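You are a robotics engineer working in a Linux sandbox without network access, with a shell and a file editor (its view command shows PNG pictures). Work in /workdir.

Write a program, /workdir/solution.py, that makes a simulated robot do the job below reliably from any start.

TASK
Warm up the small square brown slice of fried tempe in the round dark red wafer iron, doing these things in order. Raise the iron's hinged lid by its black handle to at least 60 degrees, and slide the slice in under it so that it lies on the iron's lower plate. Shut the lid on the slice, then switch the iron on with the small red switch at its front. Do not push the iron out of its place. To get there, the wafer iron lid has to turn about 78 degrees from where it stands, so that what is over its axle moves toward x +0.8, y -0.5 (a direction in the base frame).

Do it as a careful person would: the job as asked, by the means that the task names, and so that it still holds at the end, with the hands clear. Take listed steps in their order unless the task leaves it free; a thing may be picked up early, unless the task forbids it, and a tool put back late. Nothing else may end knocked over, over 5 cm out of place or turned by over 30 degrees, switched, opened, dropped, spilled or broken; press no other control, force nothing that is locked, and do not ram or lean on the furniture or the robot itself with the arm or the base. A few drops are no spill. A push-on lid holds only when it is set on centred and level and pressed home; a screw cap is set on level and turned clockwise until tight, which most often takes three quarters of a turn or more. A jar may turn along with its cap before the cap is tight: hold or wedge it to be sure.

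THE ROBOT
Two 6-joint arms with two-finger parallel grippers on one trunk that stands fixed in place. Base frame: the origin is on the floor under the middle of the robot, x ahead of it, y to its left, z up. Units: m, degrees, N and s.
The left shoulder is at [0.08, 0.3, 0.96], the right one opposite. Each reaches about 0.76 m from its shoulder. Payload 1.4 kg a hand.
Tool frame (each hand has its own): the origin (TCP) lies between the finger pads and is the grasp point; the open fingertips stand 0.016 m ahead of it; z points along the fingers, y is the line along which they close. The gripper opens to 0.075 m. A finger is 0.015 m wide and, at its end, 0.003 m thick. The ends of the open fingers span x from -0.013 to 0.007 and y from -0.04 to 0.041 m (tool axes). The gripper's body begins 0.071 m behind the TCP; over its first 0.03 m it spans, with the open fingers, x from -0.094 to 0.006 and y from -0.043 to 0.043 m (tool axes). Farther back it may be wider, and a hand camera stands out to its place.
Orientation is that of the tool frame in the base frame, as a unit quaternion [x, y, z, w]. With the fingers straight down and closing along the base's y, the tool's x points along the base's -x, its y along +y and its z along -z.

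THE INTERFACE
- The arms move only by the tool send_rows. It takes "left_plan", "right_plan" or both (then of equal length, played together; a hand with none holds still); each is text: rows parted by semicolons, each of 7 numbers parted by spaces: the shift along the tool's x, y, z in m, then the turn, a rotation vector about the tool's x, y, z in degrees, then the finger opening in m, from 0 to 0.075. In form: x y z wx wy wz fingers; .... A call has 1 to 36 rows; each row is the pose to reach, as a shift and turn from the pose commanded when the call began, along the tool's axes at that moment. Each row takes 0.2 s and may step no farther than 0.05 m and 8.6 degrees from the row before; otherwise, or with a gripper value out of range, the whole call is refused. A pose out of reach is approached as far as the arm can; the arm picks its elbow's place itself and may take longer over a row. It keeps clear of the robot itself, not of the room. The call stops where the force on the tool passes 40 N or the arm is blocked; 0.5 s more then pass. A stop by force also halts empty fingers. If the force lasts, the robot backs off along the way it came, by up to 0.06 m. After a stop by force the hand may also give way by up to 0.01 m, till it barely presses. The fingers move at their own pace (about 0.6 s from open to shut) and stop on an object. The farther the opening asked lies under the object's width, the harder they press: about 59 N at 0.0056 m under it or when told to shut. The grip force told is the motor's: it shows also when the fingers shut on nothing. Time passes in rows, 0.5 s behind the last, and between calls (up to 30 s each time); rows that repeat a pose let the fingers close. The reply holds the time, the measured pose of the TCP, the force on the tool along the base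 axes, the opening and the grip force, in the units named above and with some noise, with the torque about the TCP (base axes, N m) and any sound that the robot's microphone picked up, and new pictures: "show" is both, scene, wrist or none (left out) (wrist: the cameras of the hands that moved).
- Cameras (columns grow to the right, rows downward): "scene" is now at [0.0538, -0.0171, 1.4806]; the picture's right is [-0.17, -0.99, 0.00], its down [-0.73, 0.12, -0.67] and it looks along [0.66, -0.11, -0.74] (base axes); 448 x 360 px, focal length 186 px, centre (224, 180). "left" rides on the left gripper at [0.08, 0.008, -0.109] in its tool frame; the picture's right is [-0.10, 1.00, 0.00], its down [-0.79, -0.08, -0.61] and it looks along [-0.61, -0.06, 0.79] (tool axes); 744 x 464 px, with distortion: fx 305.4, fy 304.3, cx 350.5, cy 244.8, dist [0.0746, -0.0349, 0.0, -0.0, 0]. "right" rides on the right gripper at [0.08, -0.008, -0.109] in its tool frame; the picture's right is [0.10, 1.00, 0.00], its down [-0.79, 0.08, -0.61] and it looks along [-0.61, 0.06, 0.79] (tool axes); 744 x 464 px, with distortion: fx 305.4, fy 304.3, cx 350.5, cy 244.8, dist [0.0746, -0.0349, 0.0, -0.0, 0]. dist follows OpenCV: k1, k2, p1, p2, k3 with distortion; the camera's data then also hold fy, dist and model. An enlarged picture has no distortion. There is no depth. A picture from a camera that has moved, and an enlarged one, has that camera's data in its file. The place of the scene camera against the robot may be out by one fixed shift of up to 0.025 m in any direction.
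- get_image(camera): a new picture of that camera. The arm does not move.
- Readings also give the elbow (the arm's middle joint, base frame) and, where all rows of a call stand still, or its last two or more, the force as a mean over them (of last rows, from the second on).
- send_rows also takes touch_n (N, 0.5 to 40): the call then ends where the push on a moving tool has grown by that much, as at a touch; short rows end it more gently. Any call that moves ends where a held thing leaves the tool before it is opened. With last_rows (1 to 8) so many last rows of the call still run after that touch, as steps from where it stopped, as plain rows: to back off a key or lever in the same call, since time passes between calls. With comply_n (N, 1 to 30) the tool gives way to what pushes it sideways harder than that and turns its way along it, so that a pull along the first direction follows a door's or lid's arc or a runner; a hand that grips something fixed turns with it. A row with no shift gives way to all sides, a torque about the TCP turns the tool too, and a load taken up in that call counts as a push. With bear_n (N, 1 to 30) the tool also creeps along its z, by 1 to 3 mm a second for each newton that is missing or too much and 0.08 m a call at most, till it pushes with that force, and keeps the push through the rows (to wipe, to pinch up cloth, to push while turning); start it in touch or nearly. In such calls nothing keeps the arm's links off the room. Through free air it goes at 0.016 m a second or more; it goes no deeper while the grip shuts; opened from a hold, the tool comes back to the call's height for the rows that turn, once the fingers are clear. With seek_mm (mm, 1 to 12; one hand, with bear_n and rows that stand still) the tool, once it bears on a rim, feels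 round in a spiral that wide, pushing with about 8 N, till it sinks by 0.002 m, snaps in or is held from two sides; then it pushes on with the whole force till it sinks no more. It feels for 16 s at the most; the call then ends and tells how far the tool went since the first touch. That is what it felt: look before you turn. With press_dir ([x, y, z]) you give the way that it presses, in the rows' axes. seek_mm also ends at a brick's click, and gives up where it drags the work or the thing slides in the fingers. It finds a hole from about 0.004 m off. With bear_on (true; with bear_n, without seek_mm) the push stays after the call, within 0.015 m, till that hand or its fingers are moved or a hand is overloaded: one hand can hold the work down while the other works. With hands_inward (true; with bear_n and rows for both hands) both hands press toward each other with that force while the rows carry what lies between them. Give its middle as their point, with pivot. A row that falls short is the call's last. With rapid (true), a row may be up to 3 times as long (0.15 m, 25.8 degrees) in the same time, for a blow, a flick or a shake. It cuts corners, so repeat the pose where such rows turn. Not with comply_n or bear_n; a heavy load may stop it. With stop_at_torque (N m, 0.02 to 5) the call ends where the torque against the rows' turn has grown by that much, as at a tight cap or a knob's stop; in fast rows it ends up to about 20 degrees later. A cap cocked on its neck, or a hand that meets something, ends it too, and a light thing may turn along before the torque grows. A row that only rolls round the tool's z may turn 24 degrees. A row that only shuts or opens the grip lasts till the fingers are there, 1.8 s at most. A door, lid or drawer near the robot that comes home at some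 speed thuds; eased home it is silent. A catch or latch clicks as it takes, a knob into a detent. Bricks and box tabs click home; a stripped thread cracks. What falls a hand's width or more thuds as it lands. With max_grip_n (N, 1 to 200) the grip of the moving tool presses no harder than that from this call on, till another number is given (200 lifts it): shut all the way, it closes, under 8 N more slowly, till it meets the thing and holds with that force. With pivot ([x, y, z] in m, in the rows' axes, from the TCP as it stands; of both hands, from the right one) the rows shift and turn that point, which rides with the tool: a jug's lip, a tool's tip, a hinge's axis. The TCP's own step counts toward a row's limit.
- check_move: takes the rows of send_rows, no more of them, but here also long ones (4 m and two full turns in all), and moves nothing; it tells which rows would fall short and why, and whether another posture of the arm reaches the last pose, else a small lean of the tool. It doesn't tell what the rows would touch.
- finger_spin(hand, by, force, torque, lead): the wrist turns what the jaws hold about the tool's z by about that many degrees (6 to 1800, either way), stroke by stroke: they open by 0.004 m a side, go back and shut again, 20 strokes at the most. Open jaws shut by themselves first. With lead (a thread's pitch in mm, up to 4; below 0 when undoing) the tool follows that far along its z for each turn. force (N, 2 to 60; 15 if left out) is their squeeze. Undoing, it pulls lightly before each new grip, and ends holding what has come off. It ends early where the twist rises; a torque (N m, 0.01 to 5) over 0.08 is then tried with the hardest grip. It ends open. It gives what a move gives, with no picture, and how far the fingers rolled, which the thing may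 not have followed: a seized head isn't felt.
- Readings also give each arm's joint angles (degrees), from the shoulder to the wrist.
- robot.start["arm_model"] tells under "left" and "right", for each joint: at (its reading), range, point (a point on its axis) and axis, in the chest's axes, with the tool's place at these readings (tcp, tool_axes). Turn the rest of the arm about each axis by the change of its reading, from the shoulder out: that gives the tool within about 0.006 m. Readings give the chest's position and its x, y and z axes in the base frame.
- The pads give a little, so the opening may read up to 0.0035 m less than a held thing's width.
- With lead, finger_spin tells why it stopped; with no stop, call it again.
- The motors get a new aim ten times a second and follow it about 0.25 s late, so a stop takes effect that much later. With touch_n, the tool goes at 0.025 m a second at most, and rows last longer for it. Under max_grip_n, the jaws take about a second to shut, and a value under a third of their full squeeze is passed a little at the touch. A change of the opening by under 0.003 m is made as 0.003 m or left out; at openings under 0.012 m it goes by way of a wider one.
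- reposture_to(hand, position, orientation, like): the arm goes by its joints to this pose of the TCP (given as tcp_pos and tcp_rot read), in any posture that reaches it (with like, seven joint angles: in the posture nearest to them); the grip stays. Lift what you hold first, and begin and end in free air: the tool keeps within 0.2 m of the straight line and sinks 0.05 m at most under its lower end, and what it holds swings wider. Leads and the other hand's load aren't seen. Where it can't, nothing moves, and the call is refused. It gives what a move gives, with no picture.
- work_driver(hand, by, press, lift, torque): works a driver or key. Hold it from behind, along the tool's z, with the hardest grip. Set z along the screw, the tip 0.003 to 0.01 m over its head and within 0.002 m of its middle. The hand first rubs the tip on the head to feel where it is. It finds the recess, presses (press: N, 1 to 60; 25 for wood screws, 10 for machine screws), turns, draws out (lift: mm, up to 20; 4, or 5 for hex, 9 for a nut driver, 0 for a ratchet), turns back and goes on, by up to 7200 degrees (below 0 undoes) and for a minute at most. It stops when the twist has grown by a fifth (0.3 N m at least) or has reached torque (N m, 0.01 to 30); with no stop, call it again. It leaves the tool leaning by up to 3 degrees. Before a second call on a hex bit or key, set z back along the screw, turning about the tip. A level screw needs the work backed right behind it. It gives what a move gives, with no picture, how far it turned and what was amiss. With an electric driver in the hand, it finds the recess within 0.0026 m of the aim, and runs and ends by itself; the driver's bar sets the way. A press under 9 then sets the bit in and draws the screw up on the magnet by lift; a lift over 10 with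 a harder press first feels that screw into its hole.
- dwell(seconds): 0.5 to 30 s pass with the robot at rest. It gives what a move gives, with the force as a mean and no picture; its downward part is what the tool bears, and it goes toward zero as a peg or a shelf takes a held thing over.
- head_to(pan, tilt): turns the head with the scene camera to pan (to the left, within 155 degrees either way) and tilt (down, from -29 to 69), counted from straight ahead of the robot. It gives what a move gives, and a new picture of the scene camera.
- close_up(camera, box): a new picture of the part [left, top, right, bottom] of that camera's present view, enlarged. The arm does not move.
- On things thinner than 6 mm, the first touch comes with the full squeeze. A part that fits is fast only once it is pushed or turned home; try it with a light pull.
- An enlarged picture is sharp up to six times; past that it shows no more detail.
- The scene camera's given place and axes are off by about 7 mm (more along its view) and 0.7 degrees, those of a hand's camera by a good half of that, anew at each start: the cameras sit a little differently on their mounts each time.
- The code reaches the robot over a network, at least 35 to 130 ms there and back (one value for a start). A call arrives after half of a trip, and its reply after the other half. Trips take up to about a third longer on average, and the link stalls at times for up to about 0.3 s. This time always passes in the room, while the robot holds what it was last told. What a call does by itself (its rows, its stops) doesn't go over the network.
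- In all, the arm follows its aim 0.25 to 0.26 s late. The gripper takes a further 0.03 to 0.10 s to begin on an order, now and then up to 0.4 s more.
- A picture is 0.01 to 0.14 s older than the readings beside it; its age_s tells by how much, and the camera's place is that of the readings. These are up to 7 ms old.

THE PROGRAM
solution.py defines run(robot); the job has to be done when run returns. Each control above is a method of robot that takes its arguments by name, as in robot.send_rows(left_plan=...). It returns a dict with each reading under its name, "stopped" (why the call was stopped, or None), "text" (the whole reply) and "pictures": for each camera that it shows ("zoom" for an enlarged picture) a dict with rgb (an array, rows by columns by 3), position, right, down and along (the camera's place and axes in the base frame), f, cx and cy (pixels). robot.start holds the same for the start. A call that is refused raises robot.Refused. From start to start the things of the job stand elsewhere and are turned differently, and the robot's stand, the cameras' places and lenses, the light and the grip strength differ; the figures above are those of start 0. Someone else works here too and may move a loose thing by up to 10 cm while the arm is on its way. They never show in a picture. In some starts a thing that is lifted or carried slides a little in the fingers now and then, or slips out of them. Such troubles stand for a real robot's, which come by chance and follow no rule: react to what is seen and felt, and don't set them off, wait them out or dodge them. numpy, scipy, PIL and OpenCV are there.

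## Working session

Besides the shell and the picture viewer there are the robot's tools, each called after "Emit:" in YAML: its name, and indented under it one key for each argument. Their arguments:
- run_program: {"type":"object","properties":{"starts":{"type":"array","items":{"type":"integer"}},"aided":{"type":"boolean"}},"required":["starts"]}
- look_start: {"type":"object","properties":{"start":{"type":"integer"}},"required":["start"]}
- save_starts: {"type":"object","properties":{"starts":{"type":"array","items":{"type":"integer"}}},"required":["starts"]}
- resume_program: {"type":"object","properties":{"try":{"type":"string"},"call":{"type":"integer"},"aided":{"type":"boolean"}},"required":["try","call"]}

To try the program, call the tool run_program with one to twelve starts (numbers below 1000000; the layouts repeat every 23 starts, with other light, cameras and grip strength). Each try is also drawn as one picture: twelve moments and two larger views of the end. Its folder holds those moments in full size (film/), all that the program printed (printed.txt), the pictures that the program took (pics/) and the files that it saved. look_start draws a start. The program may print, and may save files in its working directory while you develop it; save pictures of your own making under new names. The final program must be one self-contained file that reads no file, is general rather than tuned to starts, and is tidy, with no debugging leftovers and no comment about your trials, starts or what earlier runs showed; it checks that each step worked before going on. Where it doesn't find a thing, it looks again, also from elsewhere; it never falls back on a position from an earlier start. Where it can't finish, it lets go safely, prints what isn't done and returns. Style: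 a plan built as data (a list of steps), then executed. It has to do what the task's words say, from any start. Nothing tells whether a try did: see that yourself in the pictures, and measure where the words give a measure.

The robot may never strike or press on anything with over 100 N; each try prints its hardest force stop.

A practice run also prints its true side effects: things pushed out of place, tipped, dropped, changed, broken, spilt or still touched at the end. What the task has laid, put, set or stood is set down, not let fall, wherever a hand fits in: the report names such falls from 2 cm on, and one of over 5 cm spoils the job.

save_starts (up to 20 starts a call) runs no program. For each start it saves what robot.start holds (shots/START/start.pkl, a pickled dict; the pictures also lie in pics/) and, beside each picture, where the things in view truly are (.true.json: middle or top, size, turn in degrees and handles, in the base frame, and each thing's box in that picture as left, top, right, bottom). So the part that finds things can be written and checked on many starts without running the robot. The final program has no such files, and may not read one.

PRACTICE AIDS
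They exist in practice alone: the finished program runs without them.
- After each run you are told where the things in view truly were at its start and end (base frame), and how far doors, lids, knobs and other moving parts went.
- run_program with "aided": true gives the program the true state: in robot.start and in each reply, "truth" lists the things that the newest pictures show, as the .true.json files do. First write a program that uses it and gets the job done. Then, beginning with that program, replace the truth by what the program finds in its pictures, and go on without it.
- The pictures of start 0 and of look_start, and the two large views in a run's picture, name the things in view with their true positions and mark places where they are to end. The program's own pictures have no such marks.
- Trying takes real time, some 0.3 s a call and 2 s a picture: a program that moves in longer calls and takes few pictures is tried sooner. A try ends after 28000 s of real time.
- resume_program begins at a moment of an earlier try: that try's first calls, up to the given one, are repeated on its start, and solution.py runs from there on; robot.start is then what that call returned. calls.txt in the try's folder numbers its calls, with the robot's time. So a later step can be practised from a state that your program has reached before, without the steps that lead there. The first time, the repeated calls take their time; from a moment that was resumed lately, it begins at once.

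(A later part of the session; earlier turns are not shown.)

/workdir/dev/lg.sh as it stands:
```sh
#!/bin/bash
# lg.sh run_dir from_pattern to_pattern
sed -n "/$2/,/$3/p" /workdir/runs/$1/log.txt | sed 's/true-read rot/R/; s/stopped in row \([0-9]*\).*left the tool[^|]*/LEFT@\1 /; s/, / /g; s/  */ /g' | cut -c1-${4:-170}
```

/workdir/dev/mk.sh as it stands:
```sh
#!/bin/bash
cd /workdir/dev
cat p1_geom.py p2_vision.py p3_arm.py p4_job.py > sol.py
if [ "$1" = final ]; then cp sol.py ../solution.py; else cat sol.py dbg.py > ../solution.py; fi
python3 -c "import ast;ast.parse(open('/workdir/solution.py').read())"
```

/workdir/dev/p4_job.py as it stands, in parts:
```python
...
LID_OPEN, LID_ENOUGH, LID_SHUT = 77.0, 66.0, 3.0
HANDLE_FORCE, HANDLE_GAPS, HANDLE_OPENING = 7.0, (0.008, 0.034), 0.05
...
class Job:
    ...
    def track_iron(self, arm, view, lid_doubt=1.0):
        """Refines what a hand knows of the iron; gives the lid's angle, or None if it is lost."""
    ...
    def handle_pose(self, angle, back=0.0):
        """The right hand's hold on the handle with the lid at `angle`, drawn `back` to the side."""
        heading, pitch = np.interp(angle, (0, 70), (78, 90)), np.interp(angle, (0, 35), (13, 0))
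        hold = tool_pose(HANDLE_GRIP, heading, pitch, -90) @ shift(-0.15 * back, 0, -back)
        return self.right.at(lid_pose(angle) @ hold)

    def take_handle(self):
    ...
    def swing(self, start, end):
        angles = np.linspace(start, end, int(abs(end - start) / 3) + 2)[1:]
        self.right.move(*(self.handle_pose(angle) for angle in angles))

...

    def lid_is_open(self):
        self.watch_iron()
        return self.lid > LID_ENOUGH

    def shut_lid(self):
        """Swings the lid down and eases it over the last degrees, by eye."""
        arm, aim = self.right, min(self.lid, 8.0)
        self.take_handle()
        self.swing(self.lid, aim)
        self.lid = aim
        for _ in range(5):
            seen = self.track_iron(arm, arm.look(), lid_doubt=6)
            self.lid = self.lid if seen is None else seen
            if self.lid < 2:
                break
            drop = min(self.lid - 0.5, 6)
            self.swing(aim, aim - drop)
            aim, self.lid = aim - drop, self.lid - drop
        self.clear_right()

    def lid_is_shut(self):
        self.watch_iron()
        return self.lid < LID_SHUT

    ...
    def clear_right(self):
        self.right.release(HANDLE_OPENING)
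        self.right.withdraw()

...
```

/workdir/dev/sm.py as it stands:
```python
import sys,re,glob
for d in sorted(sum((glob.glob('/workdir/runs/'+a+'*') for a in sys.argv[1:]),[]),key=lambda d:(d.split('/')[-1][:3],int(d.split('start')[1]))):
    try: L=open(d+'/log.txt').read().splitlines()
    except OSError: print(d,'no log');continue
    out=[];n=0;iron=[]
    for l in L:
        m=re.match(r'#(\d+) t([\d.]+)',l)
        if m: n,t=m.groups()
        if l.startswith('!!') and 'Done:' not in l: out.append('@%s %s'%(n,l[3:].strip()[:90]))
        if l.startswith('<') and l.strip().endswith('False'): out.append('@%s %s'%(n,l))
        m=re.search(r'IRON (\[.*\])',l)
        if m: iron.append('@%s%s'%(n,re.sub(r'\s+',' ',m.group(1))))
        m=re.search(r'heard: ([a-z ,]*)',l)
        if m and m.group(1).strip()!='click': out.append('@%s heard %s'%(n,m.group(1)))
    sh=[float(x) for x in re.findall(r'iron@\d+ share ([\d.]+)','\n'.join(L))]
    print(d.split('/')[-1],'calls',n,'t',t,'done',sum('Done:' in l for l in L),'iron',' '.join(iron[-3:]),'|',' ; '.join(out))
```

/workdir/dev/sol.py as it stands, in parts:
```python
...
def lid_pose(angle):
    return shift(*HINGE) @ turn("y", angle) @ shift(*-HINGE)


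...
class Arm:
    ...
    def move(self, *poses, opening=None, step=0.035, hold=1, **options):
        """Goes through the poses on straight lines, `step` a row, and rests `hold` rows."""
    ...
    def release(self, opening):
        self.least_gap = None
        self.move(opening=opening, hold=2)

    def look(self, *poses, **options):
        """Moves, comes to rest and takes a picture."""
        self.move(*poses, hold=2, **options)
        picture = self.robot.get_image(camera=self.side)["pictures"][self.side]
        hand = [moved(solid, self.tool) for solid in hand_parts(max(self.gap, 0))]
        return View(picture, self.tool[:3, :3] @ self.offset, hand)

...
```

```bash
cd /workdir/dev; python3 sm.py 013; for s in 19 0; do ./lg.sh 013_start$s '< ready_hands' '< lid_is_open' | grep -v get_image | sed 's/ sl \[[^]]*\]//' | tail -n +6| cut -c1-150; ./lg.sh 013_start$s '< slice_is_on_plate' '< shut_lid' | grep -v get_image| sed 's/ sl \[[^]]*\]//' | cut -c1-150; done
```

```text
013_start0 calls 75 t 123.7 done 7 iron @53[-1 2 0 -2] | 
013_start3 calls 78 t 124.6 done 7 iron @55[ 0 1 0 -1] @58[-1 1 0 -1] | 
013_start7 calls 80 t 129.1 done 7 iron @53[-1 2 0 -1] @56[-1 3 0 -1] @76[-1 3 0 -2] | 
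013_start8 calls 74 t 122.9 done 7 iron @53[-1 1 0 -1] | 
013_start17 calls 77 t 125.2 done 7 iron @53[ 0 2 0 -1] @56[ 0 2 0 -2] | 
013_start19 calls 78 t 126.0 done 7 iron @54[-1 3 0 -1] @57[ 0 6 0 -3] | 
 iron@12 share 0.92 n 217 lid -0.2 tcp [-144.9 -104.1 162. ] moved [ 40.8 -33.6 2.4] R [0.3 5.2 1.2] pos [ 0.9 -3.5 -12.2]
#13 t20.3 r n14 [0.3482 -0.1561 1.0311] F [-1.2 1.0 3.2] o 0.0499 0.0 q [ 28 -42 167 -26 79 -94] |lid -0.0 sw -12.0
#14 t21.9 r n5 [0.3583 -0.1505 0.9848] F [-1.1 -0.8 2.3] o 0.0499 0.1 q [ 28 -25 172 -47 79 -95] |lid -0.0 sw -12.0
 iron@15 share 0.78 n 94 lid 0.0 tcp [-148.3 -50.9 90.1] moved [ 9.6 9.2 -7.8] R [-2.9 5. 2.8] pos [ 14.1 -2.1 -26.7]
#16 t23.7 r n4 [0.3886 -0.1236 0.9814] F [-0.6 -1.4 -1.8] o 0.0499 0.1 q [ 31 -6 167 -64 82 -93] |lid -0.0 sw -12.0
#17 t26.9 r n3 [0.3885 -0.1236 0.9809] F [-0.7 -1.3 0.2] o 0.0223 11.5 q [ 31 -6 167 -64 82 -92] |lid 0.0 sw -12.0
#18 t28.1 r n3 [0.3885 -0.1236 0.9809] F [-1.6 -1.4 0.3] o 0.0223 11.8 q [ 31 -6 167 -64 82 -92] |lid 0.0 sw -12.0
< take_handle 
#19 t32.1 r n27 [0.4274 -0.1543 1.1143] F [-0.5 1.0 -0.6] o 0.0164 4.7 q [ 12 -23 142 -29 54 -58] LEFT@13 |lid 33.1 sw -12.0
#20 t33.3 r n3 [0.4275 -0.1543 1.1143] F [-0.7 0.7 -0.1] o 0.0164 4.4 q [ 12 -23 142 -29 54 -58] |lid 33.1 sw -12.0
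#21 t37.1 r n16 [0.5518 -0.244 1.2056] F [-4.4 3.3 -3.3] o 0.0161 3.7 q [-10 9 93 -18 27 -11] |lid 75.4 sw -12.0
#22 t38.5 r n3 [0.5527 -0.2503 1.2077] F [-2.3 1.0 -2.2] o 0.0502 0.2 q [-11 9 92 -18 27 -11] |lid 75.5 sw -12.0
< raise_lid 
 iron@23 share 0.93 n 590 lid 74.6 tcp [-1. -0.6 1.5] moved [-1. -0.6 1.5] R [-0.5 0.7 0.1] pos [ -5.5 -25.8 -11.3]
< watch_iron 
< lid_is_open True
< slice_is_on_plate True
!! Done: lay the slice on the plate.
#52 t82.0 r n3 [0.5521 -0.2496 1.2087] F [-0.6 0.3 -0.5] o 0.0161 6.2 q [-11 9 92 -18 27 -10] |lid 76.5 sw -12.0
#53 t83.2 r n3 [0.5521 -0.2496 1.2087] F [0.4 0.6 0.7] o 0.0161 6.1 q [-11 9 92 -18 27 -10] |lid 76.5 sw -12.0
< take_handle 
#54 t88.8 r n24 [0.3901 -0.1244 1.0175] F [-3.7 -2.7 1.6] o 0.0195 6.8 q [ 28 -18 163 -50 74 -84] |lid 8.3 sw -12.0 IRON [-1 3 0 -1]
#55 t90.0 r n3 [0.3901 -0.1244 1.0175] F [-2.4 -2.5 3.2] o 0.0195 7.3 q [ 28 -18 163 -50 74 -84] |lid 8.3 sw -12.0
 iron@56 share 0.79 n 96 lid 8.9 tcp [-133.6 -18.7 125.3] moved [ 5.4 -8.8 2.1] R [-4.1 5.4 1.5] pos [ 14.1 -3.6 -24.2]
#57 t92.3 r n4 [0.3889 -0.1132 0.9878] F [-3.1 -2.9 1.3] o 0.0211 8.9 q [ 33 -6 165 -63 83 -89] |lid 1.6 sw -12.0 IRON [ 0 6 0 -3]
#58 t93.5 r n3 [0.3889 -0.1132 0.9878] F [-3.6 -3.3 1.9] o 0.0211 9.3 q [ 33 -6 165 -63 83 -89] |lid 1.6 sw -12.0
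 iron@59 share 0.84 n 81 lid 1.7 tcp [-139.6 -15.6 92.2] moved [ 1.1 -4. -3.8] R [-3.6 4.4 2.7] pos [ 16. -0.9 -27.6]
#60 t95.3 r n3 [0.3897 -0.1133 0.987] F [-2.5 -2.7 0.9] o 0.0499 0.1 q [ 33 -6 165 -63 83 -88] |lid 0.1 sw -12.0
#61 t96.7 r n4 [0.3419 -0.1569 0.9948] F [3.0 2.6 0.7] o 0.0499 0.1 q [ 29 -39 172 -32 79 -88] |lid 0.1 sw -12.0
#62 t101.3 r n19 [0.3588 -0.3009 1.0582] F [-3.0 1.0 -2.8] o 0.0499 0.0 q [ 0 -24 114 44 90 0] |lid 0.1 sw -12.0
< clear_right 
< shut_lid 
 iron@12 share 0.89 n 192 lid -0.1 tcp [-129.3 -121.4 182.4] moved [ -3.4 -19.3 -5.1] R [-2.3 -1.5 -1.4] pos [0.4 4.6 1.7]
#13 t20.4 r n14 [0.3529 -0.1239 1.0124] F [-1.0 1.2 3.4] o 0.0499 0.0 q [ 30 -33 163 -27 72 -93] |lid -0.0 sw -12.0
#14 t22.1 r n5 [0.3608 -0.1179 0.9654] F [-0.3 -0.2 2.3] o 0.0499 0.0 q [ 30 -15 169 -51 72 -93] |lid -0.0 sw -12.0
 iron@15 share 0.81 n 86 lid -0.7 tcp [-160.9 -60.9 104.4] moved [-2.5 -0.3 4.6] R [-1.5 0.9 -1.6] pos [1.9 6.7 7. ]
#16 t24.0 r n5 [0.4058 -0.0883 0.9457] F [-2.2 -1.5 1.8] o 0.0499 0.1 q [ 31 7 160 -65 75 -93] |lid -0.0 sw -12.0
#17 t27.2 r n3 [0.4076 -0.088 0.9495] F [-1.6 -1.4 0.5] o 0.0207 9.5 q [ 31 8 160 -66 75 -93] |lid -0.0 sw -12.0
#18 t28.5 r n3 [0.4076 -0.088 0.9495] F [-1.4 -2.1 0.1] o 0.0207 8.8 q [ 31 8 160 -66 75 -93] |lid -0.0 sw -12.0
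< take_handle 
#19 t34.8 r n27 [0.5708 -0.1989 1.1847] F [-4.5 0.7 -3.2] o 0.0161 4.1 q [ -5 16 86 -14 26 -11] |lid 74.9 sw -12.0
#20 t37.1 r n3 [0.5706 -0.1978 1.1842] F [0.0 -0.9 0.5] o 0.0499 0.0 q [ -5 16 86 -14 26 -11] |lid 74.9 sw -12.0
< raise_lid 
 iron@21 share 0.93 n 590 lid 74.0 tcp [-1. -0.4 1.1] moved [-1. -0.4 1.1] R [-0. 0.9 -0.5] pos [ -8.2 6.9 -20.5]
< watch_iron 
< lid_is_open True
< slice_is_on_plate True
!! Done: lay the slice on the plate.
#48 t78.9 r n3 [0.5705 -0.1978 1.1842] F [-0.3 0.2 0.2] o 0.0161 6.3 q [ -5 16 86 -14 26 -11] |lid 74.8 sw -12.0
#49 t80.1 r n3 [0.5705 -0.1978 1.1842] F [-0.7 0.6 0.0] o 0.0161 6.0 q [ -5 16 86 -14 26 -11] |lid 74.8 sw -12.0
< take_handle 
#50 t85.5 r n23 [0.4089 -0.09 0.9827] F [-5.7 -3.0 3.6] o 0.0191 10.9 q [ 28 -3 157 -54 68 -84] |lid 7.5 sw -12.0
#51 t86.7 r n3 [0.4088 -0.0899 0.9826] F [-3.1 -2.9 1.6] o 0.0191 11.1 q [ 28 -3 157 -54 68 -84] |lid 7.5 sw -12.0
 iron@52 share 0.76 n 90 lid 8.0 tcp [-135.8 -18.3 121.2] moved [ 0.2 -7.5 1. ] R [-2. -0.3 -2.7] pos [-1.9 0.9 6.6]
#53 t88.6 r n4 [0.4088 -0.081 0.9561] F [-4.3 -2.0 0.1] o 0.0212 9.8 q [ 31 4 158 -59 71 -90] |lid 1.4 sw -12.0 IRON [-1 2 0 -2]
#54 t89.8 r n3 [0.4085 -0.0806 0.956] F [-3.0 -2.9 0.0] o 0.0212 9.7 q [ 31 4 158 -59 72 -90] |lid 1.4 sw -12.0
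 iron@55 share 0.79 n 70 lid 1.6 tcp [-140.5 -13.9 91.6] moved [ 0.6 -2.7 -2.9] R [-1.4 -1. -0.5] pos [-2.6 2.2 3.6]
#56 t91.9 r n3 [0.4083 -0.0805 0.9559] F [-0.5 0.1 0.3] o 0.0501 0.0 q [ 31 4 158 -59 71 -90] |lid 0.1 sw -12.0
#57 t93.3 r n4 [0.3688 -0.1306 0.9743] F [3.3 2.9 -0.7] o 0.0501 0.0 q [ 24 -16 169 -50 66 -91] |lid 0.1 sw -12.0
#58 t98.1 r n20 [0.3596 -0.2994 1.0573] F [-0.8 1.5 -3.6] o 0.0501 0.1 q [ 0 -24 114 44 90 0] |lid 0.1 sw -12.0
< clear_right 
< shut_lid 
```

View /workdir/runs/013_start19/film.png

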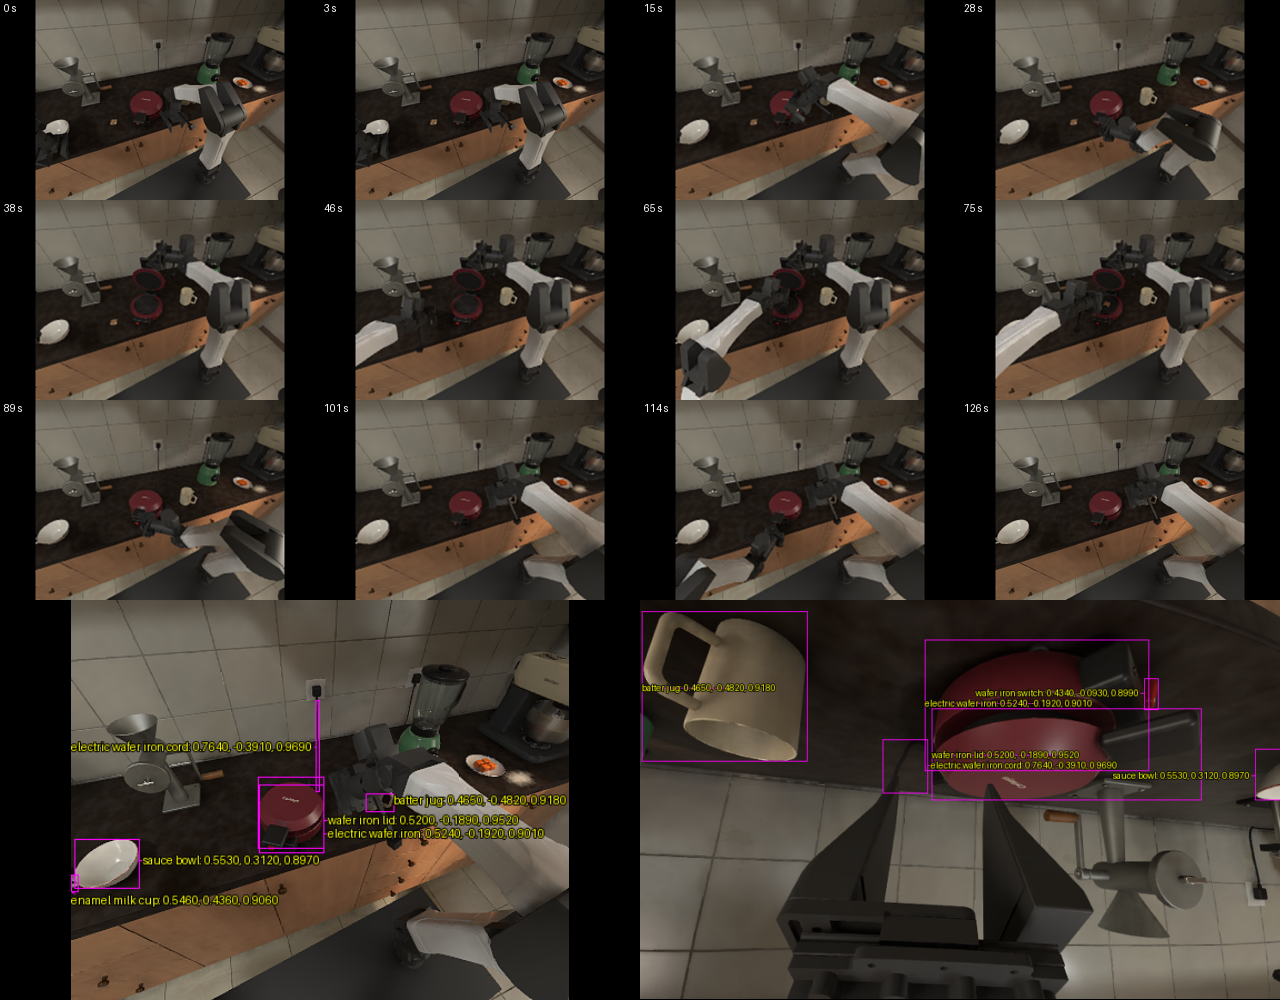

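```bash
cd /workdir/dev; python3 - <<'E'
s=open('p4_job.py').read()
def repfn(name,nxt,new):
    global s
    i=s.index("    def "+name+"(");j=s.index(nxt,i+10)
    s=s[:i]+new+s[j:]
repfn("shut_lid","    def lid_is_shut",'''    def shut_lid(self):
        """Swings the lid down and eases it over the last degrees, by eye."""
        arm = self.right
        self.take_handle()
        self.swing(min(self.lid, 8.0))
        for _ in range(5):
            seen = self.track_iron(arm, arm.look(), lid_doubt=6)
            self.lid = self.lid if seen is None else seen
            if self.lid < 2:
                break
            drop = min(self.lid - 0.5, 7)
            arm.move(arm.frame @ lid_pose(-drop) @ inv(arm.frame) @ arm.command, step=0.007)
            self.lid -= drop
        self.clear_right()

''')
repfn("swing","    def lid_is_open",'''    def swing(self, end):
        angles = np.linspace(self.lid, end, int(abs(end - self.lid) / 3) + 2)[1:]
        self.right.move(*(self.handle_pose(angle) for angle in angles))
        self.lid = end

    def raise_lid(self):
        """Swings the lid up; the open fingers stay round the handle, so that it cannot fall."""
        self.take_handle()
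        self.swing(LID_OPEN)
        self.right.release(HANDLE_OPENING)

''')
open('p4_job.py','w').write(s)
E
./mk.sh
```

```text
(no output)
```

Emit:
run_program:
  starts: [101,102,103,104,105,106,107,108,110,112]
  aided: true

```text
start 101: the program ran to its end; ended at 127 s after 80 calls; force stops 0; side effects: none; picture: runs/014_start101/film.png
truly, at the start (base frame, m): wafer iron lid middle [0.572, -0.059, 0.952], turned to -0.0 degrees (shut 0.0, open 100.0); fried tempe slice middle [0.51, 0.151, 0.874], turned 136.0 degrees; wafer iron switch middle [0.464, 0.011, 0.897], turned to -12.0 degrees (shut -12.0, open 12.0); batter jug middle [0.576, -0.351, 0.918], turned -144.0 degrees; sauce bowl middle [0.504, 0.445, 0.897], turned -84.0 degrees; electric wafer iron middle [0.577, -0.061, 0.901], turned -114.0 degrees; enamel milk cup middle [0.471, 0.564, 0.906], turned -84.0 degrees; utensil top drawer middle [0.686, -0.537, 0.678], slid to 0.0 (shut 0.0, open 0.384)
truly, at the end (base frame, m): wafer iron lid middle [0.573, -0.059, 0.952], turned to 0.0 degrees (shut 0.0, open 100.0); wafer iron switch middle [0.464, 0.011, 0.899], turned to 12.0 degrees (shut -12.0, open 12.0); sauce bowl middle [0.504, 0.445, 0.897], turned -84.0 degrees; batter jug middle [0.576, -0.351, 0.918], turned -144.0 degrees; enamel milk cup middle [0.471, 0.564, 0.906], turned -84.0 degrees; electric wafer iron middle [0.577, -0.061, 0.901], turned -114.0 degrees; peanut mill crank middle [0.769, 0.21, 0.989], turned to 0.0 degrees (shut 0.0, open 360.0)
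truly, parts that move: wafer iron lid turns from 0 (shut) to 100 (open) degrees: -0 at the start, -0 to 75.6 on the way, 0 at the end; wafer iron switch turns from -12 (shut) to 12 (open) degrees: -12 at the start, -12 to 12 on the way, 12 at the end; utensil top drawer slides from 0 (shut) to 384 (open) mm: 0 at the start, 0 to 0 on the way, 0 at the end; peanut mill crank turns from 0 (shut) to 360 (open) degrees: 0 at the start, 0 to 0 on the way, 0 at the end

start 102: the program ran to its end; ended at 121 s after 77 calls; force stops 0; side effects: none; picture: runs/014_start102/film.png
truly, at the start (base frame, m): wafer iron lid middle [0.56, -0.023, 0.952], turned to -0.0 degrees (shut 0.0, open 100.0); fried tempe slice middle [0.525, 0.184, 0.874], turned -45.0 degrees; wafer iron switch middle [0.459, 0.058, 0.897], turned to -12.0 degrees (shut -12.0, open 12.0); sauce bowl middle [0.539, 0.485, 0.897], turned -90.0 degrees; batter jug middle [0.536, -0.314, 0.918], turned -150.0 degrees; enamel milk cup middle [0.519, 0.607, 0.906], turned -90.0 degrees; electric wafer iron middle [0.564, -0.025, 0.901], turned -120.0 degrees; peanut mill crank middle [0.781, 0.226, 0.989], turned to 0.0 degrees (shut 0.0, open 360.0); utensil top drawer middle [0.628, -0.509, 0.678], slid to 0.0 (shut 0.0, open 0.384); tray cupboard left door middle [0.439, 0.314, 0.442], turned to 0.0 degrees (shut 0.0, open 110.0); blender speed dial middle [0.624, -0.604, 0.953], turned to 0.0 degrees (shut 0.0, open 120.0)
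truly, at the end (base frame, m): wafer iron lid middle [0.56, -0.023, 0.952], turned to 0.1 degrees (shut 0.0, open 100.0); fried tempe slice middle [0.562, -0.024, 0.93], turned -122.0 degrees; wafer iron switch middle [0.459, 0.058, 0.899], turned to 12.0 degrees (shut -12.0, open 12.0); batter jug middle [0.536, -0.314, 0.918], turned -150.0 degrees; sauce bowl middle [0.539, 0.485, 0.897], turned -90.0 degrees; electric wafer iron middle [0.564, -0.025, 0.901], turned -120.0 degrees; blender speed dial middle [0.624, -0.604, 0.953], turned to 0.0 degrees (shut 0.0, open 120.0); peanut mill crank middle [0.781, 0.226, 0.989], turned to 0.0 degrees (shut 0.0, open 360.0)
truly, parts that move: wafer iron lid turns from 0 (shut) to 100 (open) degrees: -0 at the start, -0 to 75.6 on the way, 0.1 at the end; wafer iron switch turns from -12 (shut) to 12 (open) degrees: -12 at the start, -12 to 12 on the way, 12 at the end; peanut mill crank turns from 0 (shut) to 360 (open) degrees: 0 at the start, 0 to 0 on the way, 0 at the end; utensil top drawer slides from 0 (shut) to 384 (open) mm: 0 at the start, 0 to 0 on the way, 0 at the end; tray cupboard left door turns from 0 (shut) to 110 (open) degrees: 0 at the start, 0 to 0 on the way, 0 at the end; blender speed dial turns from 0 (shut) to 120 (open) degrees: 0 at the start, 0 to 0 on the way, 0 at the end

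start 103: the program ran to its end; ended at 121 s after 78 calls; force stops 0; side effects: none; picture: runs/014_start103/film.png
truly, at the start (base frame, m): wafer iron lid middle [0.539, -0.141, 0.952], turned to -0.0 degrees (shut 0.0, open 100.0); fried tempe slice middle [0.519, 0.068, 0.874], turned -32.0 degrees; wafer iron switch middle [0.435, -0.063, 0.897], turned to -12.0 degrees (shut -12.0, open 12.0); sauce bowl middle [0.505, 0.366, 0.897], turned -88.0 degrees; batter jug middle [0.523, -0.433, 0.918], turned -148.0 degrees; enamel milk cup middle [0.481, 0.487, 0.906], turned -88.0 degrees; electric wafer iron middle [0.543, -0.144, 0.901], turned -118.0 degrees
truly, at the end (base frame, m): wafer iron lid middle [0.539, -0.141, 0.952], turned to 0.1 degrees (shut 0.0, open 100.0); wafer iron switch middle [0.436, -0.063, 0.899], turned to 12.0 degrees (shut -12.0, open 12.0); sauce bowl middle [0.505, 0.366, 0.897], turned -88.0 degrees; batter jug middle [0.523, -0.433, 0.918], turned -148.0 degrees; enamel milk cup middle [0.481, 0.487, 0.906], turned -88.0 degrees; electric wafer iron middle [0.543, -0.143, 0.901], turned -118.0 degrees; peanut mill crank middle [0.754, 0.113, 0.989], turned to 0.0 degrees (shut 0.0, open 360.0)
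truly, parts that move: wafer iron lid turns from 0 (shut) to 100 (open) degrees: -0 at the start, -0 to 76.8 on the way, 0.1 at the end; wafer iron switch turns from -12 (shut) to 12 (open) degrees: -12 at the start, -12 to 12 on the way, 12 at the end; peanut mill crank turns from 0 (shut) to 360 (open) degrees: 0 at the start, 0 to 0 on the way, 0 at the end

start 104: the program ran to its end; ended at 151 s after 91 calls; force stops 0; side effects: none; picture: runs/014_start104/film.png
truly, at the start (base frame, m): wafer iron lid middle [0.547, -0.211, 0.952], turned to -0.0 degrees (shut 0.0, open 100.0); fried tempe slice middle [0.551, -0.014, 0.874], turned -7.0 degrees; wafer iron switch middle [0.456, -0.12, 0.897], turned to -12.0 degrees (shut -12.0, open 12.0); sauce bowl middle [0.585, 0.296, 0.897], turned -96.0 degrees; enamel milk cup middle [0.578, 0.419, 0.906], turned -96.0 degrees; electric wafer iron middle [0.551, -0.214, 0.901], turned -126.0 degrees; batter jug middle [0.49, -0.498, 0.918], turned -156.0 degrees; mould top drawer middle [0.69, 0.541, 0.646], slid to 0.0 (shut 0.0, open 0.384)
truly, at the end (base frame, m): wafer iron lid middle [0.547, -0.211, 0.952], turned to 0.2 degrees (shut 0.0, open 100.0); fried tempe slice middle [0.53, -0.192, 0.93], turned -47.0 degrees; wafer iron switch middle [0.456, -0.118, 0.899], turned to 12.0 degrees (shut -12.0, open 12.0); electric wafer iron middle [0.551, -0.214, 0.901], turned -126.0 degrees; batter jug middle [0.49, -0.498, 0.918], turned -156.0 degrees; sauce bowl middle [0.585, 0.296, 0.897], turned -96.0 degrees; enamel milk cup middle [0.578, 0.419, 0.906], turned -96.0 degrees
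truly, parts that move: wafer iron lid turns from 0 (shut) to 100 (open) degrees: -0 at the start, -0 to 76 on the way, 0.2 at the end; wafer iron switch turns from -12 (shut) to 12 (open) degrees: -12 at the start, -12 to 12 on the way, 12 at the end; mould top drawer slides from 0 (shut) to 384 (open) mm: 0 at the start, 0 to 0 on the way, 0 at the end; peanut mill crank turns from 0 (shut) to 360 (open) degrees: 0 at the start, 0 to 0 on the way, 0 at the end
  the slice is no longer where it was

start 105: the program ran to its end; ended at 124 s after 76 calls; force stops 0; side effects: none; picture: runs/014_start105/film.png
truly, at the start (base frame, m): wafer iron lid middle [0.533, -0.162, 0.952], turned to -0.0 degrees (shut 0.0, open 100.0); fried tempe slice middle [0.493, 0.067, 0.874], turned 54.0 degrees; wafer iron switch middle [0.432, -0.082, 0.897], turned to -12.0 degrees (shut -12.0, open 12.0); sauce bowl middle [0.511, 0.346, 0.897], turned -89.0 degrees; enamel milk cup middle [0.49, 0.468, 0.906], turned -89.0 degrees; batter jug middle [0.51, -0.453, 0.918], turned -149.0 degrees; electric wafer iron middle [0.538, -0.164, 0.901], turned -119.0 degrees
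truly, at the end (base frame, m): wafer iron lid middle [0.534, -0.162, 0.952], turned to 0.0 degrees (shut 0.0, open 100.0); wafer iron switch middle [0.432, -0.081, 0.899], turned to 12.0 degrees (shut -12.0, open 12.0); sauce bowl middle [0.511, 0.346, 0.897], turned -89.0 degrees; batter jug middle [0.51, -0.453, 0.918], turned -149.0 degrees; electric wafer iron middle [0.538, -0.164, 0.901], turned -120.0 degrees
truly, parts that move: wafer iron lid turns from 0 (shut) to 100 (open) degrees: -0 at the start, -0 to 74.3 on the way, 0 at the end; wafer iron switch turns from -12 (shut) to 12 (open) degrees: -12 at the start, -12 to 12 on the way, 12 at the end; peanut mill crank turns from 0 (shut) to 360 (open) degrees: 0 at the start, 0 to 0 on the way, 0 at the end

start 106: the program ran to its end; ended at 153 s after 98 calls; force stops 0; side effects: none; picture: runs/014_start106/film.png
truly, at the start (base frame, m): wafer iron lid middle [0.559, -0.039, 0.952], turned to -0.0 degrees (shut 0.0, open 100.0); fried tempe slice middle [0.551, 0.162, 0.874], turned 1.0 degrees; wafer iron switch middle [0.459, 0.044, 0.897], turned to -12.0 degrees (shut -12.0, open 12.0); sauce bowl middle [0.547, 0.47, 0.897], turned -91.0 degrees; batter jug middle [0.53, -0.329, 0.918], turned -151.0 degrees; enamel milk cup middle [0.528, 0.592, 0.906], turned -91.0 degrees; electric wafer iron middle [0.563, -0.041, 0.901], turned -121.0 degrees; peanut mill crank middle [0.784, 0.207, 0.989], turned to 0.0 degrees (shut 0.0, open 360.0); utensil top drawer middle [0.619, -0.526, 0.678], slid to 0.0 (shut 0.0, open 0.384); blender speed dial middle [0.613, -0.621, 0.953], turned to 0.0 degrees (shut 0.0, open 120.0); tray cupboard left door middle [0.444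, 0.3, 0.442], turned to 0.0 degrees (shut 0.0, open 110.0)
truly, at the end (base frame, m): wafer iron lid middle [0.559, -0.038, 0.952], turned to 0.1 degrees (shut 0.0, open 100.0); wafer iron switch middle [0.46, 0.045, 0.899], turned to 12.0 degrees (shut -12.0, open 12.0); batter jug middle [0.53, -0.329, 0.918], turned -151.0 degrees; sauce bowl middle [0.547, 0.47, 0.897], turned -91.0 degrees; electric wafer iron middle [0.563, -0.041, 0.901], turned -121.0 degrees; blender speed dial middle [0.613, -0.621, 0.953], turned to 0.0 degrees (shut 0.0, open 120.0); peanut mill crank middle [0.784, 0.207, 0.989], turned to 0.0 degrees (shut 0.0, open 360.0)
truly, parts that move: wafer iron lid turns from 0 (shut) to 100 (open) degrees: -0 at the start, -0 to 75.4 on the way, 0.1 at the end; wafer iron switch turns from -12 (shut) to 12 (open) degrees: -12 at the start, -12 to 12 on the way, 12 at the end; peanut mill crank turns from 0 (shut) to 360 (open) degrees: 0 at the start, 0 to 0 on the way, 0 at the end; utensil top drawer slides from 0 (shut) to 384 (open) mm: 0 at the start, 0 to 0 on the way, 0 at the end; blender speed dial turns from 0 (shut) to 120 (open) degrees: 0 at the start, 0 to 0 on the way, 0 at the end; tray cupboard left door turns from 0 (shut) to 110 (open) degrees: 0 at the start, 0 to 0 on the way, 0 at the end

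start 107: the program ran to its end; ended at 128 s after 76 calls; force stops 0; side effects: none; picture: runs/014_start107/film.png
truly, at the start (base frame, m): wafer iron lid middle [0.561, -0.086, 0.952], turned to -0.0 degrees (shut 0.0, open 100.0); fried tempe slice middle [0.519, 0.122, 0.874], turned 125.0 degrees; wafer iron top [0.564, -0.087, 0.925], turned -117.0 degrees; wafer iron switch middle [0.456, -0.009, 0.897], turned to -12.0 degrees (shut -12.0, open 12.0); batter jug middle [0.548, -0.377, 0.918], turned -147.0 degrees; sauce bowl middle [0.519, 0.421, 0.897], turned -87.0 degrees; electric wafer iron middle [0.565, -0.088, 0.901], turned -117.0 degrees; enamel milk cup middle [0.493, 0.542, 0.906], turned -87.0 degrees; utensil top drawer middle [0.648, -0.569, 0.678], slid to 0.0 (shut 0.0, open 0.384); blender speed dial middle [0.648, -0.664, 0.953], turned to 0.0 degrees (shut 0.0, open 120.0)
truly, at the end (base frame, m): wafer iron lid middle [0.561, -0.085, 0.952], turned to 0.1 degrees (shut 0.0, open 100.0); wafer iron switch middle [0.456, -0.008, 0.899], turned to 12.0 degrees (shut -12.0, open 12.0); batter jug middle [0.548, -0.377, 0.918], turned -147.0 degrees; sauce bowl middle [0.519, 0.421, 0.897], turned -87.0 degrees; electric wafer iron middle [0.565, -0.088, 0.901], turned -117.0 degrees; peanut mill crank middle [0.771, 0.172, 0.989], turned to 0.0 degrees (shut 0.0, open 360.0)
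truly, parts that move: wafer iron lid turns from 0 (shut) to 100 (open) degrees: -0 at the start, -0 to 76.5 on the way, 0.1 at the end; wafer iron switch turns from -12 (shut) to 12 (open) degrees: -12 at the start, -12 to 12 on the way, 12 at the end; utensil top drawer slides from 0 (shut) to 384 (open) mm: 0 at the start, 0 to 0 on the way, 0 at the end; blender speed dial turns from 0 (shut) to 120 (open) degrees: 0 at the start, 0 to 0 on the way, 0 at the end; peanut mill crank turns from 0 (shut) to 360 (open) degrees: 0 at the start, 0 to 0 on the way, 0 at the end

start 108: the program ran to its end; ended at 123 s after 78 calls; force stops 0; side effects: none; picture: runs/014_start108/film.png
truly, at the start (base frame, m): wafer iron lid middle [0.536, -0.133, 0.952], turned to -0.0 degrees (shut 0.0, open 100.0); fried tempe slice middle [0.521, 0.077, 0.874], turned -61.0 degrees; wafer iron switch middle [0.433, -0.054, 0.897], turned to -12.0 degrees (shut -12.0, open 12.0); sauce bowl middle [0.508, 0.375, 0.897], turned -89.0 degrees; batter jug middle [0.516, -0.424, 0.918], turned -149.0 degrees; enamel milk cup middle [0.485, 0.496, 0.906], turned -89.0 degrees; electric wafer iron middle [0.54, -0.135, 0.901], turned -119.0 degrees
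truly, at the end (base frame, m): wafer iron lid middle [0.536, -0.131, 0.952], turned to 0.1 degrees (shut 0.0, open 100.0); wafer iron switch middle [0.435, -0.05, 0.899], turned to 12.0 degrees (shut -12.0, open 12.0); sauce bowl middle [0.508, 0.375, 0.897], turned -89.0 degrees; batter jug middle [0.516, -0.424, 0.918], turned -149.0 degrees; electric wafer iron middle [0.54, -0.133, 0.901], turned -120.0 degrees; peanut mill crank middle [0.753, 0.12, 0.989], turned to 0.0 degrees (shut 0.0, open 360.0)
truly, parts that move: wafer iron lid turns from 0 (shut) to 100 (open) degrees: -0 at the start, -0 to 76 on the way, 0.1 at the end; wafer iron switch turns from -12 (shut) to 12 (open) degrees: -12 at the start, -12 to 12 on the way, 12 at the end; peanut mill crank turns from 0 (shut) to 360 (open) degrees: 0 at the start, 0 to 0 on the way, 0 at the end

start 110: the program ran to its end; ended at 124 s after 79 calls; force stops 0; side effects: none; picture: runs/014_start110/film.png
truly, at the start (base frame, m): wafer iron lid middle [0.553, -0.096, 0.952], turned to -0.0 degrees (shut 0.0, open 100.0); fried tempe slice middle [0.491, 0.108, 0.874], turned -136.0 degrees; wafer iron top [0.556, -0.097, 0.925], turned -114.0 degrees; wafer iron switch middle [0.443, -0.026, 0.897], turned to -12.0 degrees (shut -12.0, open 12.0); batter jug middle [0.558, -0.388, 0.918], turned -144.0 degrees; sauce bowl middle [0.48, 0.408, 0.897], turned -84.0 degrees; electric wafer iron middle [0.557, -0.098, 0.901], turned -114.0 degrees; enamel milk cup middle [0.447, 0.526, 0.906], turned -84.0 degrees; utensil top drawer middle [0.67, -0.572, 0.678], slid to 0.0 (shut 0.0, open 0.384)
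truly, at the end (base frame, m): wafer iron lid middle [0.553, -0.095, 0.952], turned to 0.1 degrees (shut 0.0, open 100.0); wafer iron switch middle [0.444, -0.025, 0.899], turned to 12.0 degrees (shut -12.0, open 12.0); sauce bowl middle [0.48, 0.408, 0.897], turned -84.0 degrees; batter jug middle [0.558, -0.388, 0.918], turned -144.0 degrees; enamel milk cup middle [0.447, 0.526, 0.906], turned -84.0 degrees; electric wafer iron middle [0.557, -0.097, 0.901], turned -114.0 degrees; peanut mill crank middle [0.747, 0.175, 0.989], turned to 0.0 degrees (shut 0.0, open 360.0)
truly, parts that move: wafer iron lid turns from 0 (shut) to 100 (open) degrees: -0 at the start, -0 to 75.6 on the way, 0.1 at the end; wafer iron switch turns from -12 (shut) to 12 (open) degrees: -12 at the start, -12 to 12 on the way, 12 at the end; utensil top drawer slides from 0 (shut) to 384 (open) mm: 0 at the start, 0 to 0 on the way, 0 at the end; peanut mill crank turns from 0 (shut) to 360 (open) degrees: 0 at the start, 0 to 0 on the way, 0 at the end

start 112: the program ran to its end; ended at 123 s after 79 calls; force stops 0; side effects: none; picture: runs/014_start112/film.png
truly, at the start (base frame, m): wafer iron lid middle [0.548, -0.089, 0.952], turned to -0.0 degrees (shut 0.0, open 100.0); fried tempe slice middle [0.524, 0.1, 0.874], turned -18.0 degrees; wafer iron switch middle [0.442, -0.014, 0.897], turned to -12.0 degrees (shut -12.0, open 12.0); batter jug middle [0.54, -0.381, 0.918], turned -147.0 degrees; sauce bowl middle [0.5, 0.418, 0.897], turned -87.0 degrees; electric wafer iron middle [0.553, -0.091, 0.901], turned -116.0 degrees; enamel milk cup middle [0.473, 0.538, 0.906], turned -87.0 degrees; utensil top drawer middle [0.642, -0.571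, 0.678], slid to 0.0 (shut 0.0, open 0.384); electric wafer iron cord middle [0.827, -0.244, 0.963]; blender speed dial middle [0.644, -0.666, 0.953], turned to 0.0 degrees (shut 0.0, open 120.0)
truly, at the end (base frame, m): wafer iron lid middle [0.548, -0.089, 0.952], turned to 0.0 degrees (shut 0.0, open 100.0); wafer iron switch middle [0.443, -0.014, 0.899], turned to 12.0 degrees (shut -12.0, open 12.0); sauce bowl middle [0.5, 0.418, 0.897], turned -87.0 degrees; batter jug middle [0.54, -0.381, 0.918], turned -147.0 degrees; enamel milk cup middle [0.473, 0.538, 0.906], turned -87.0 degrees; electric wafer iron middle [0.553, -0.091, 0.901], turned -117.0 degrees; peanut mill crank middle [0.755, 0.172, 0.989], turned to 0.0 degrees (shut 0.0, open 360.0)
truly, parts that move: wafer iron lid turns from 0 (shut) to 100 (open) degrees: -0 at the start, -0 to 75.8 on the way, 0 at the end; wafer iron switch turns from -12 (shut) to 12 (open) degrees: -12 at the start, -12 to 12 on the way, 12 at the end; utensil top drawer slides from 0 (shut) to 384 (open) mm: 0 at the start, 0 to 0 on the way, 0 at the end; blender speed dial turns from 0 (shut) to 120 (open) degrees: 0 at the start, 0 to 0 on the way, 0 at the end; peanut mill crank turns from 0 (shut) to 360 (open) degrees: 0 at the start, 0 to 0 on the way, 0 at the end
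```

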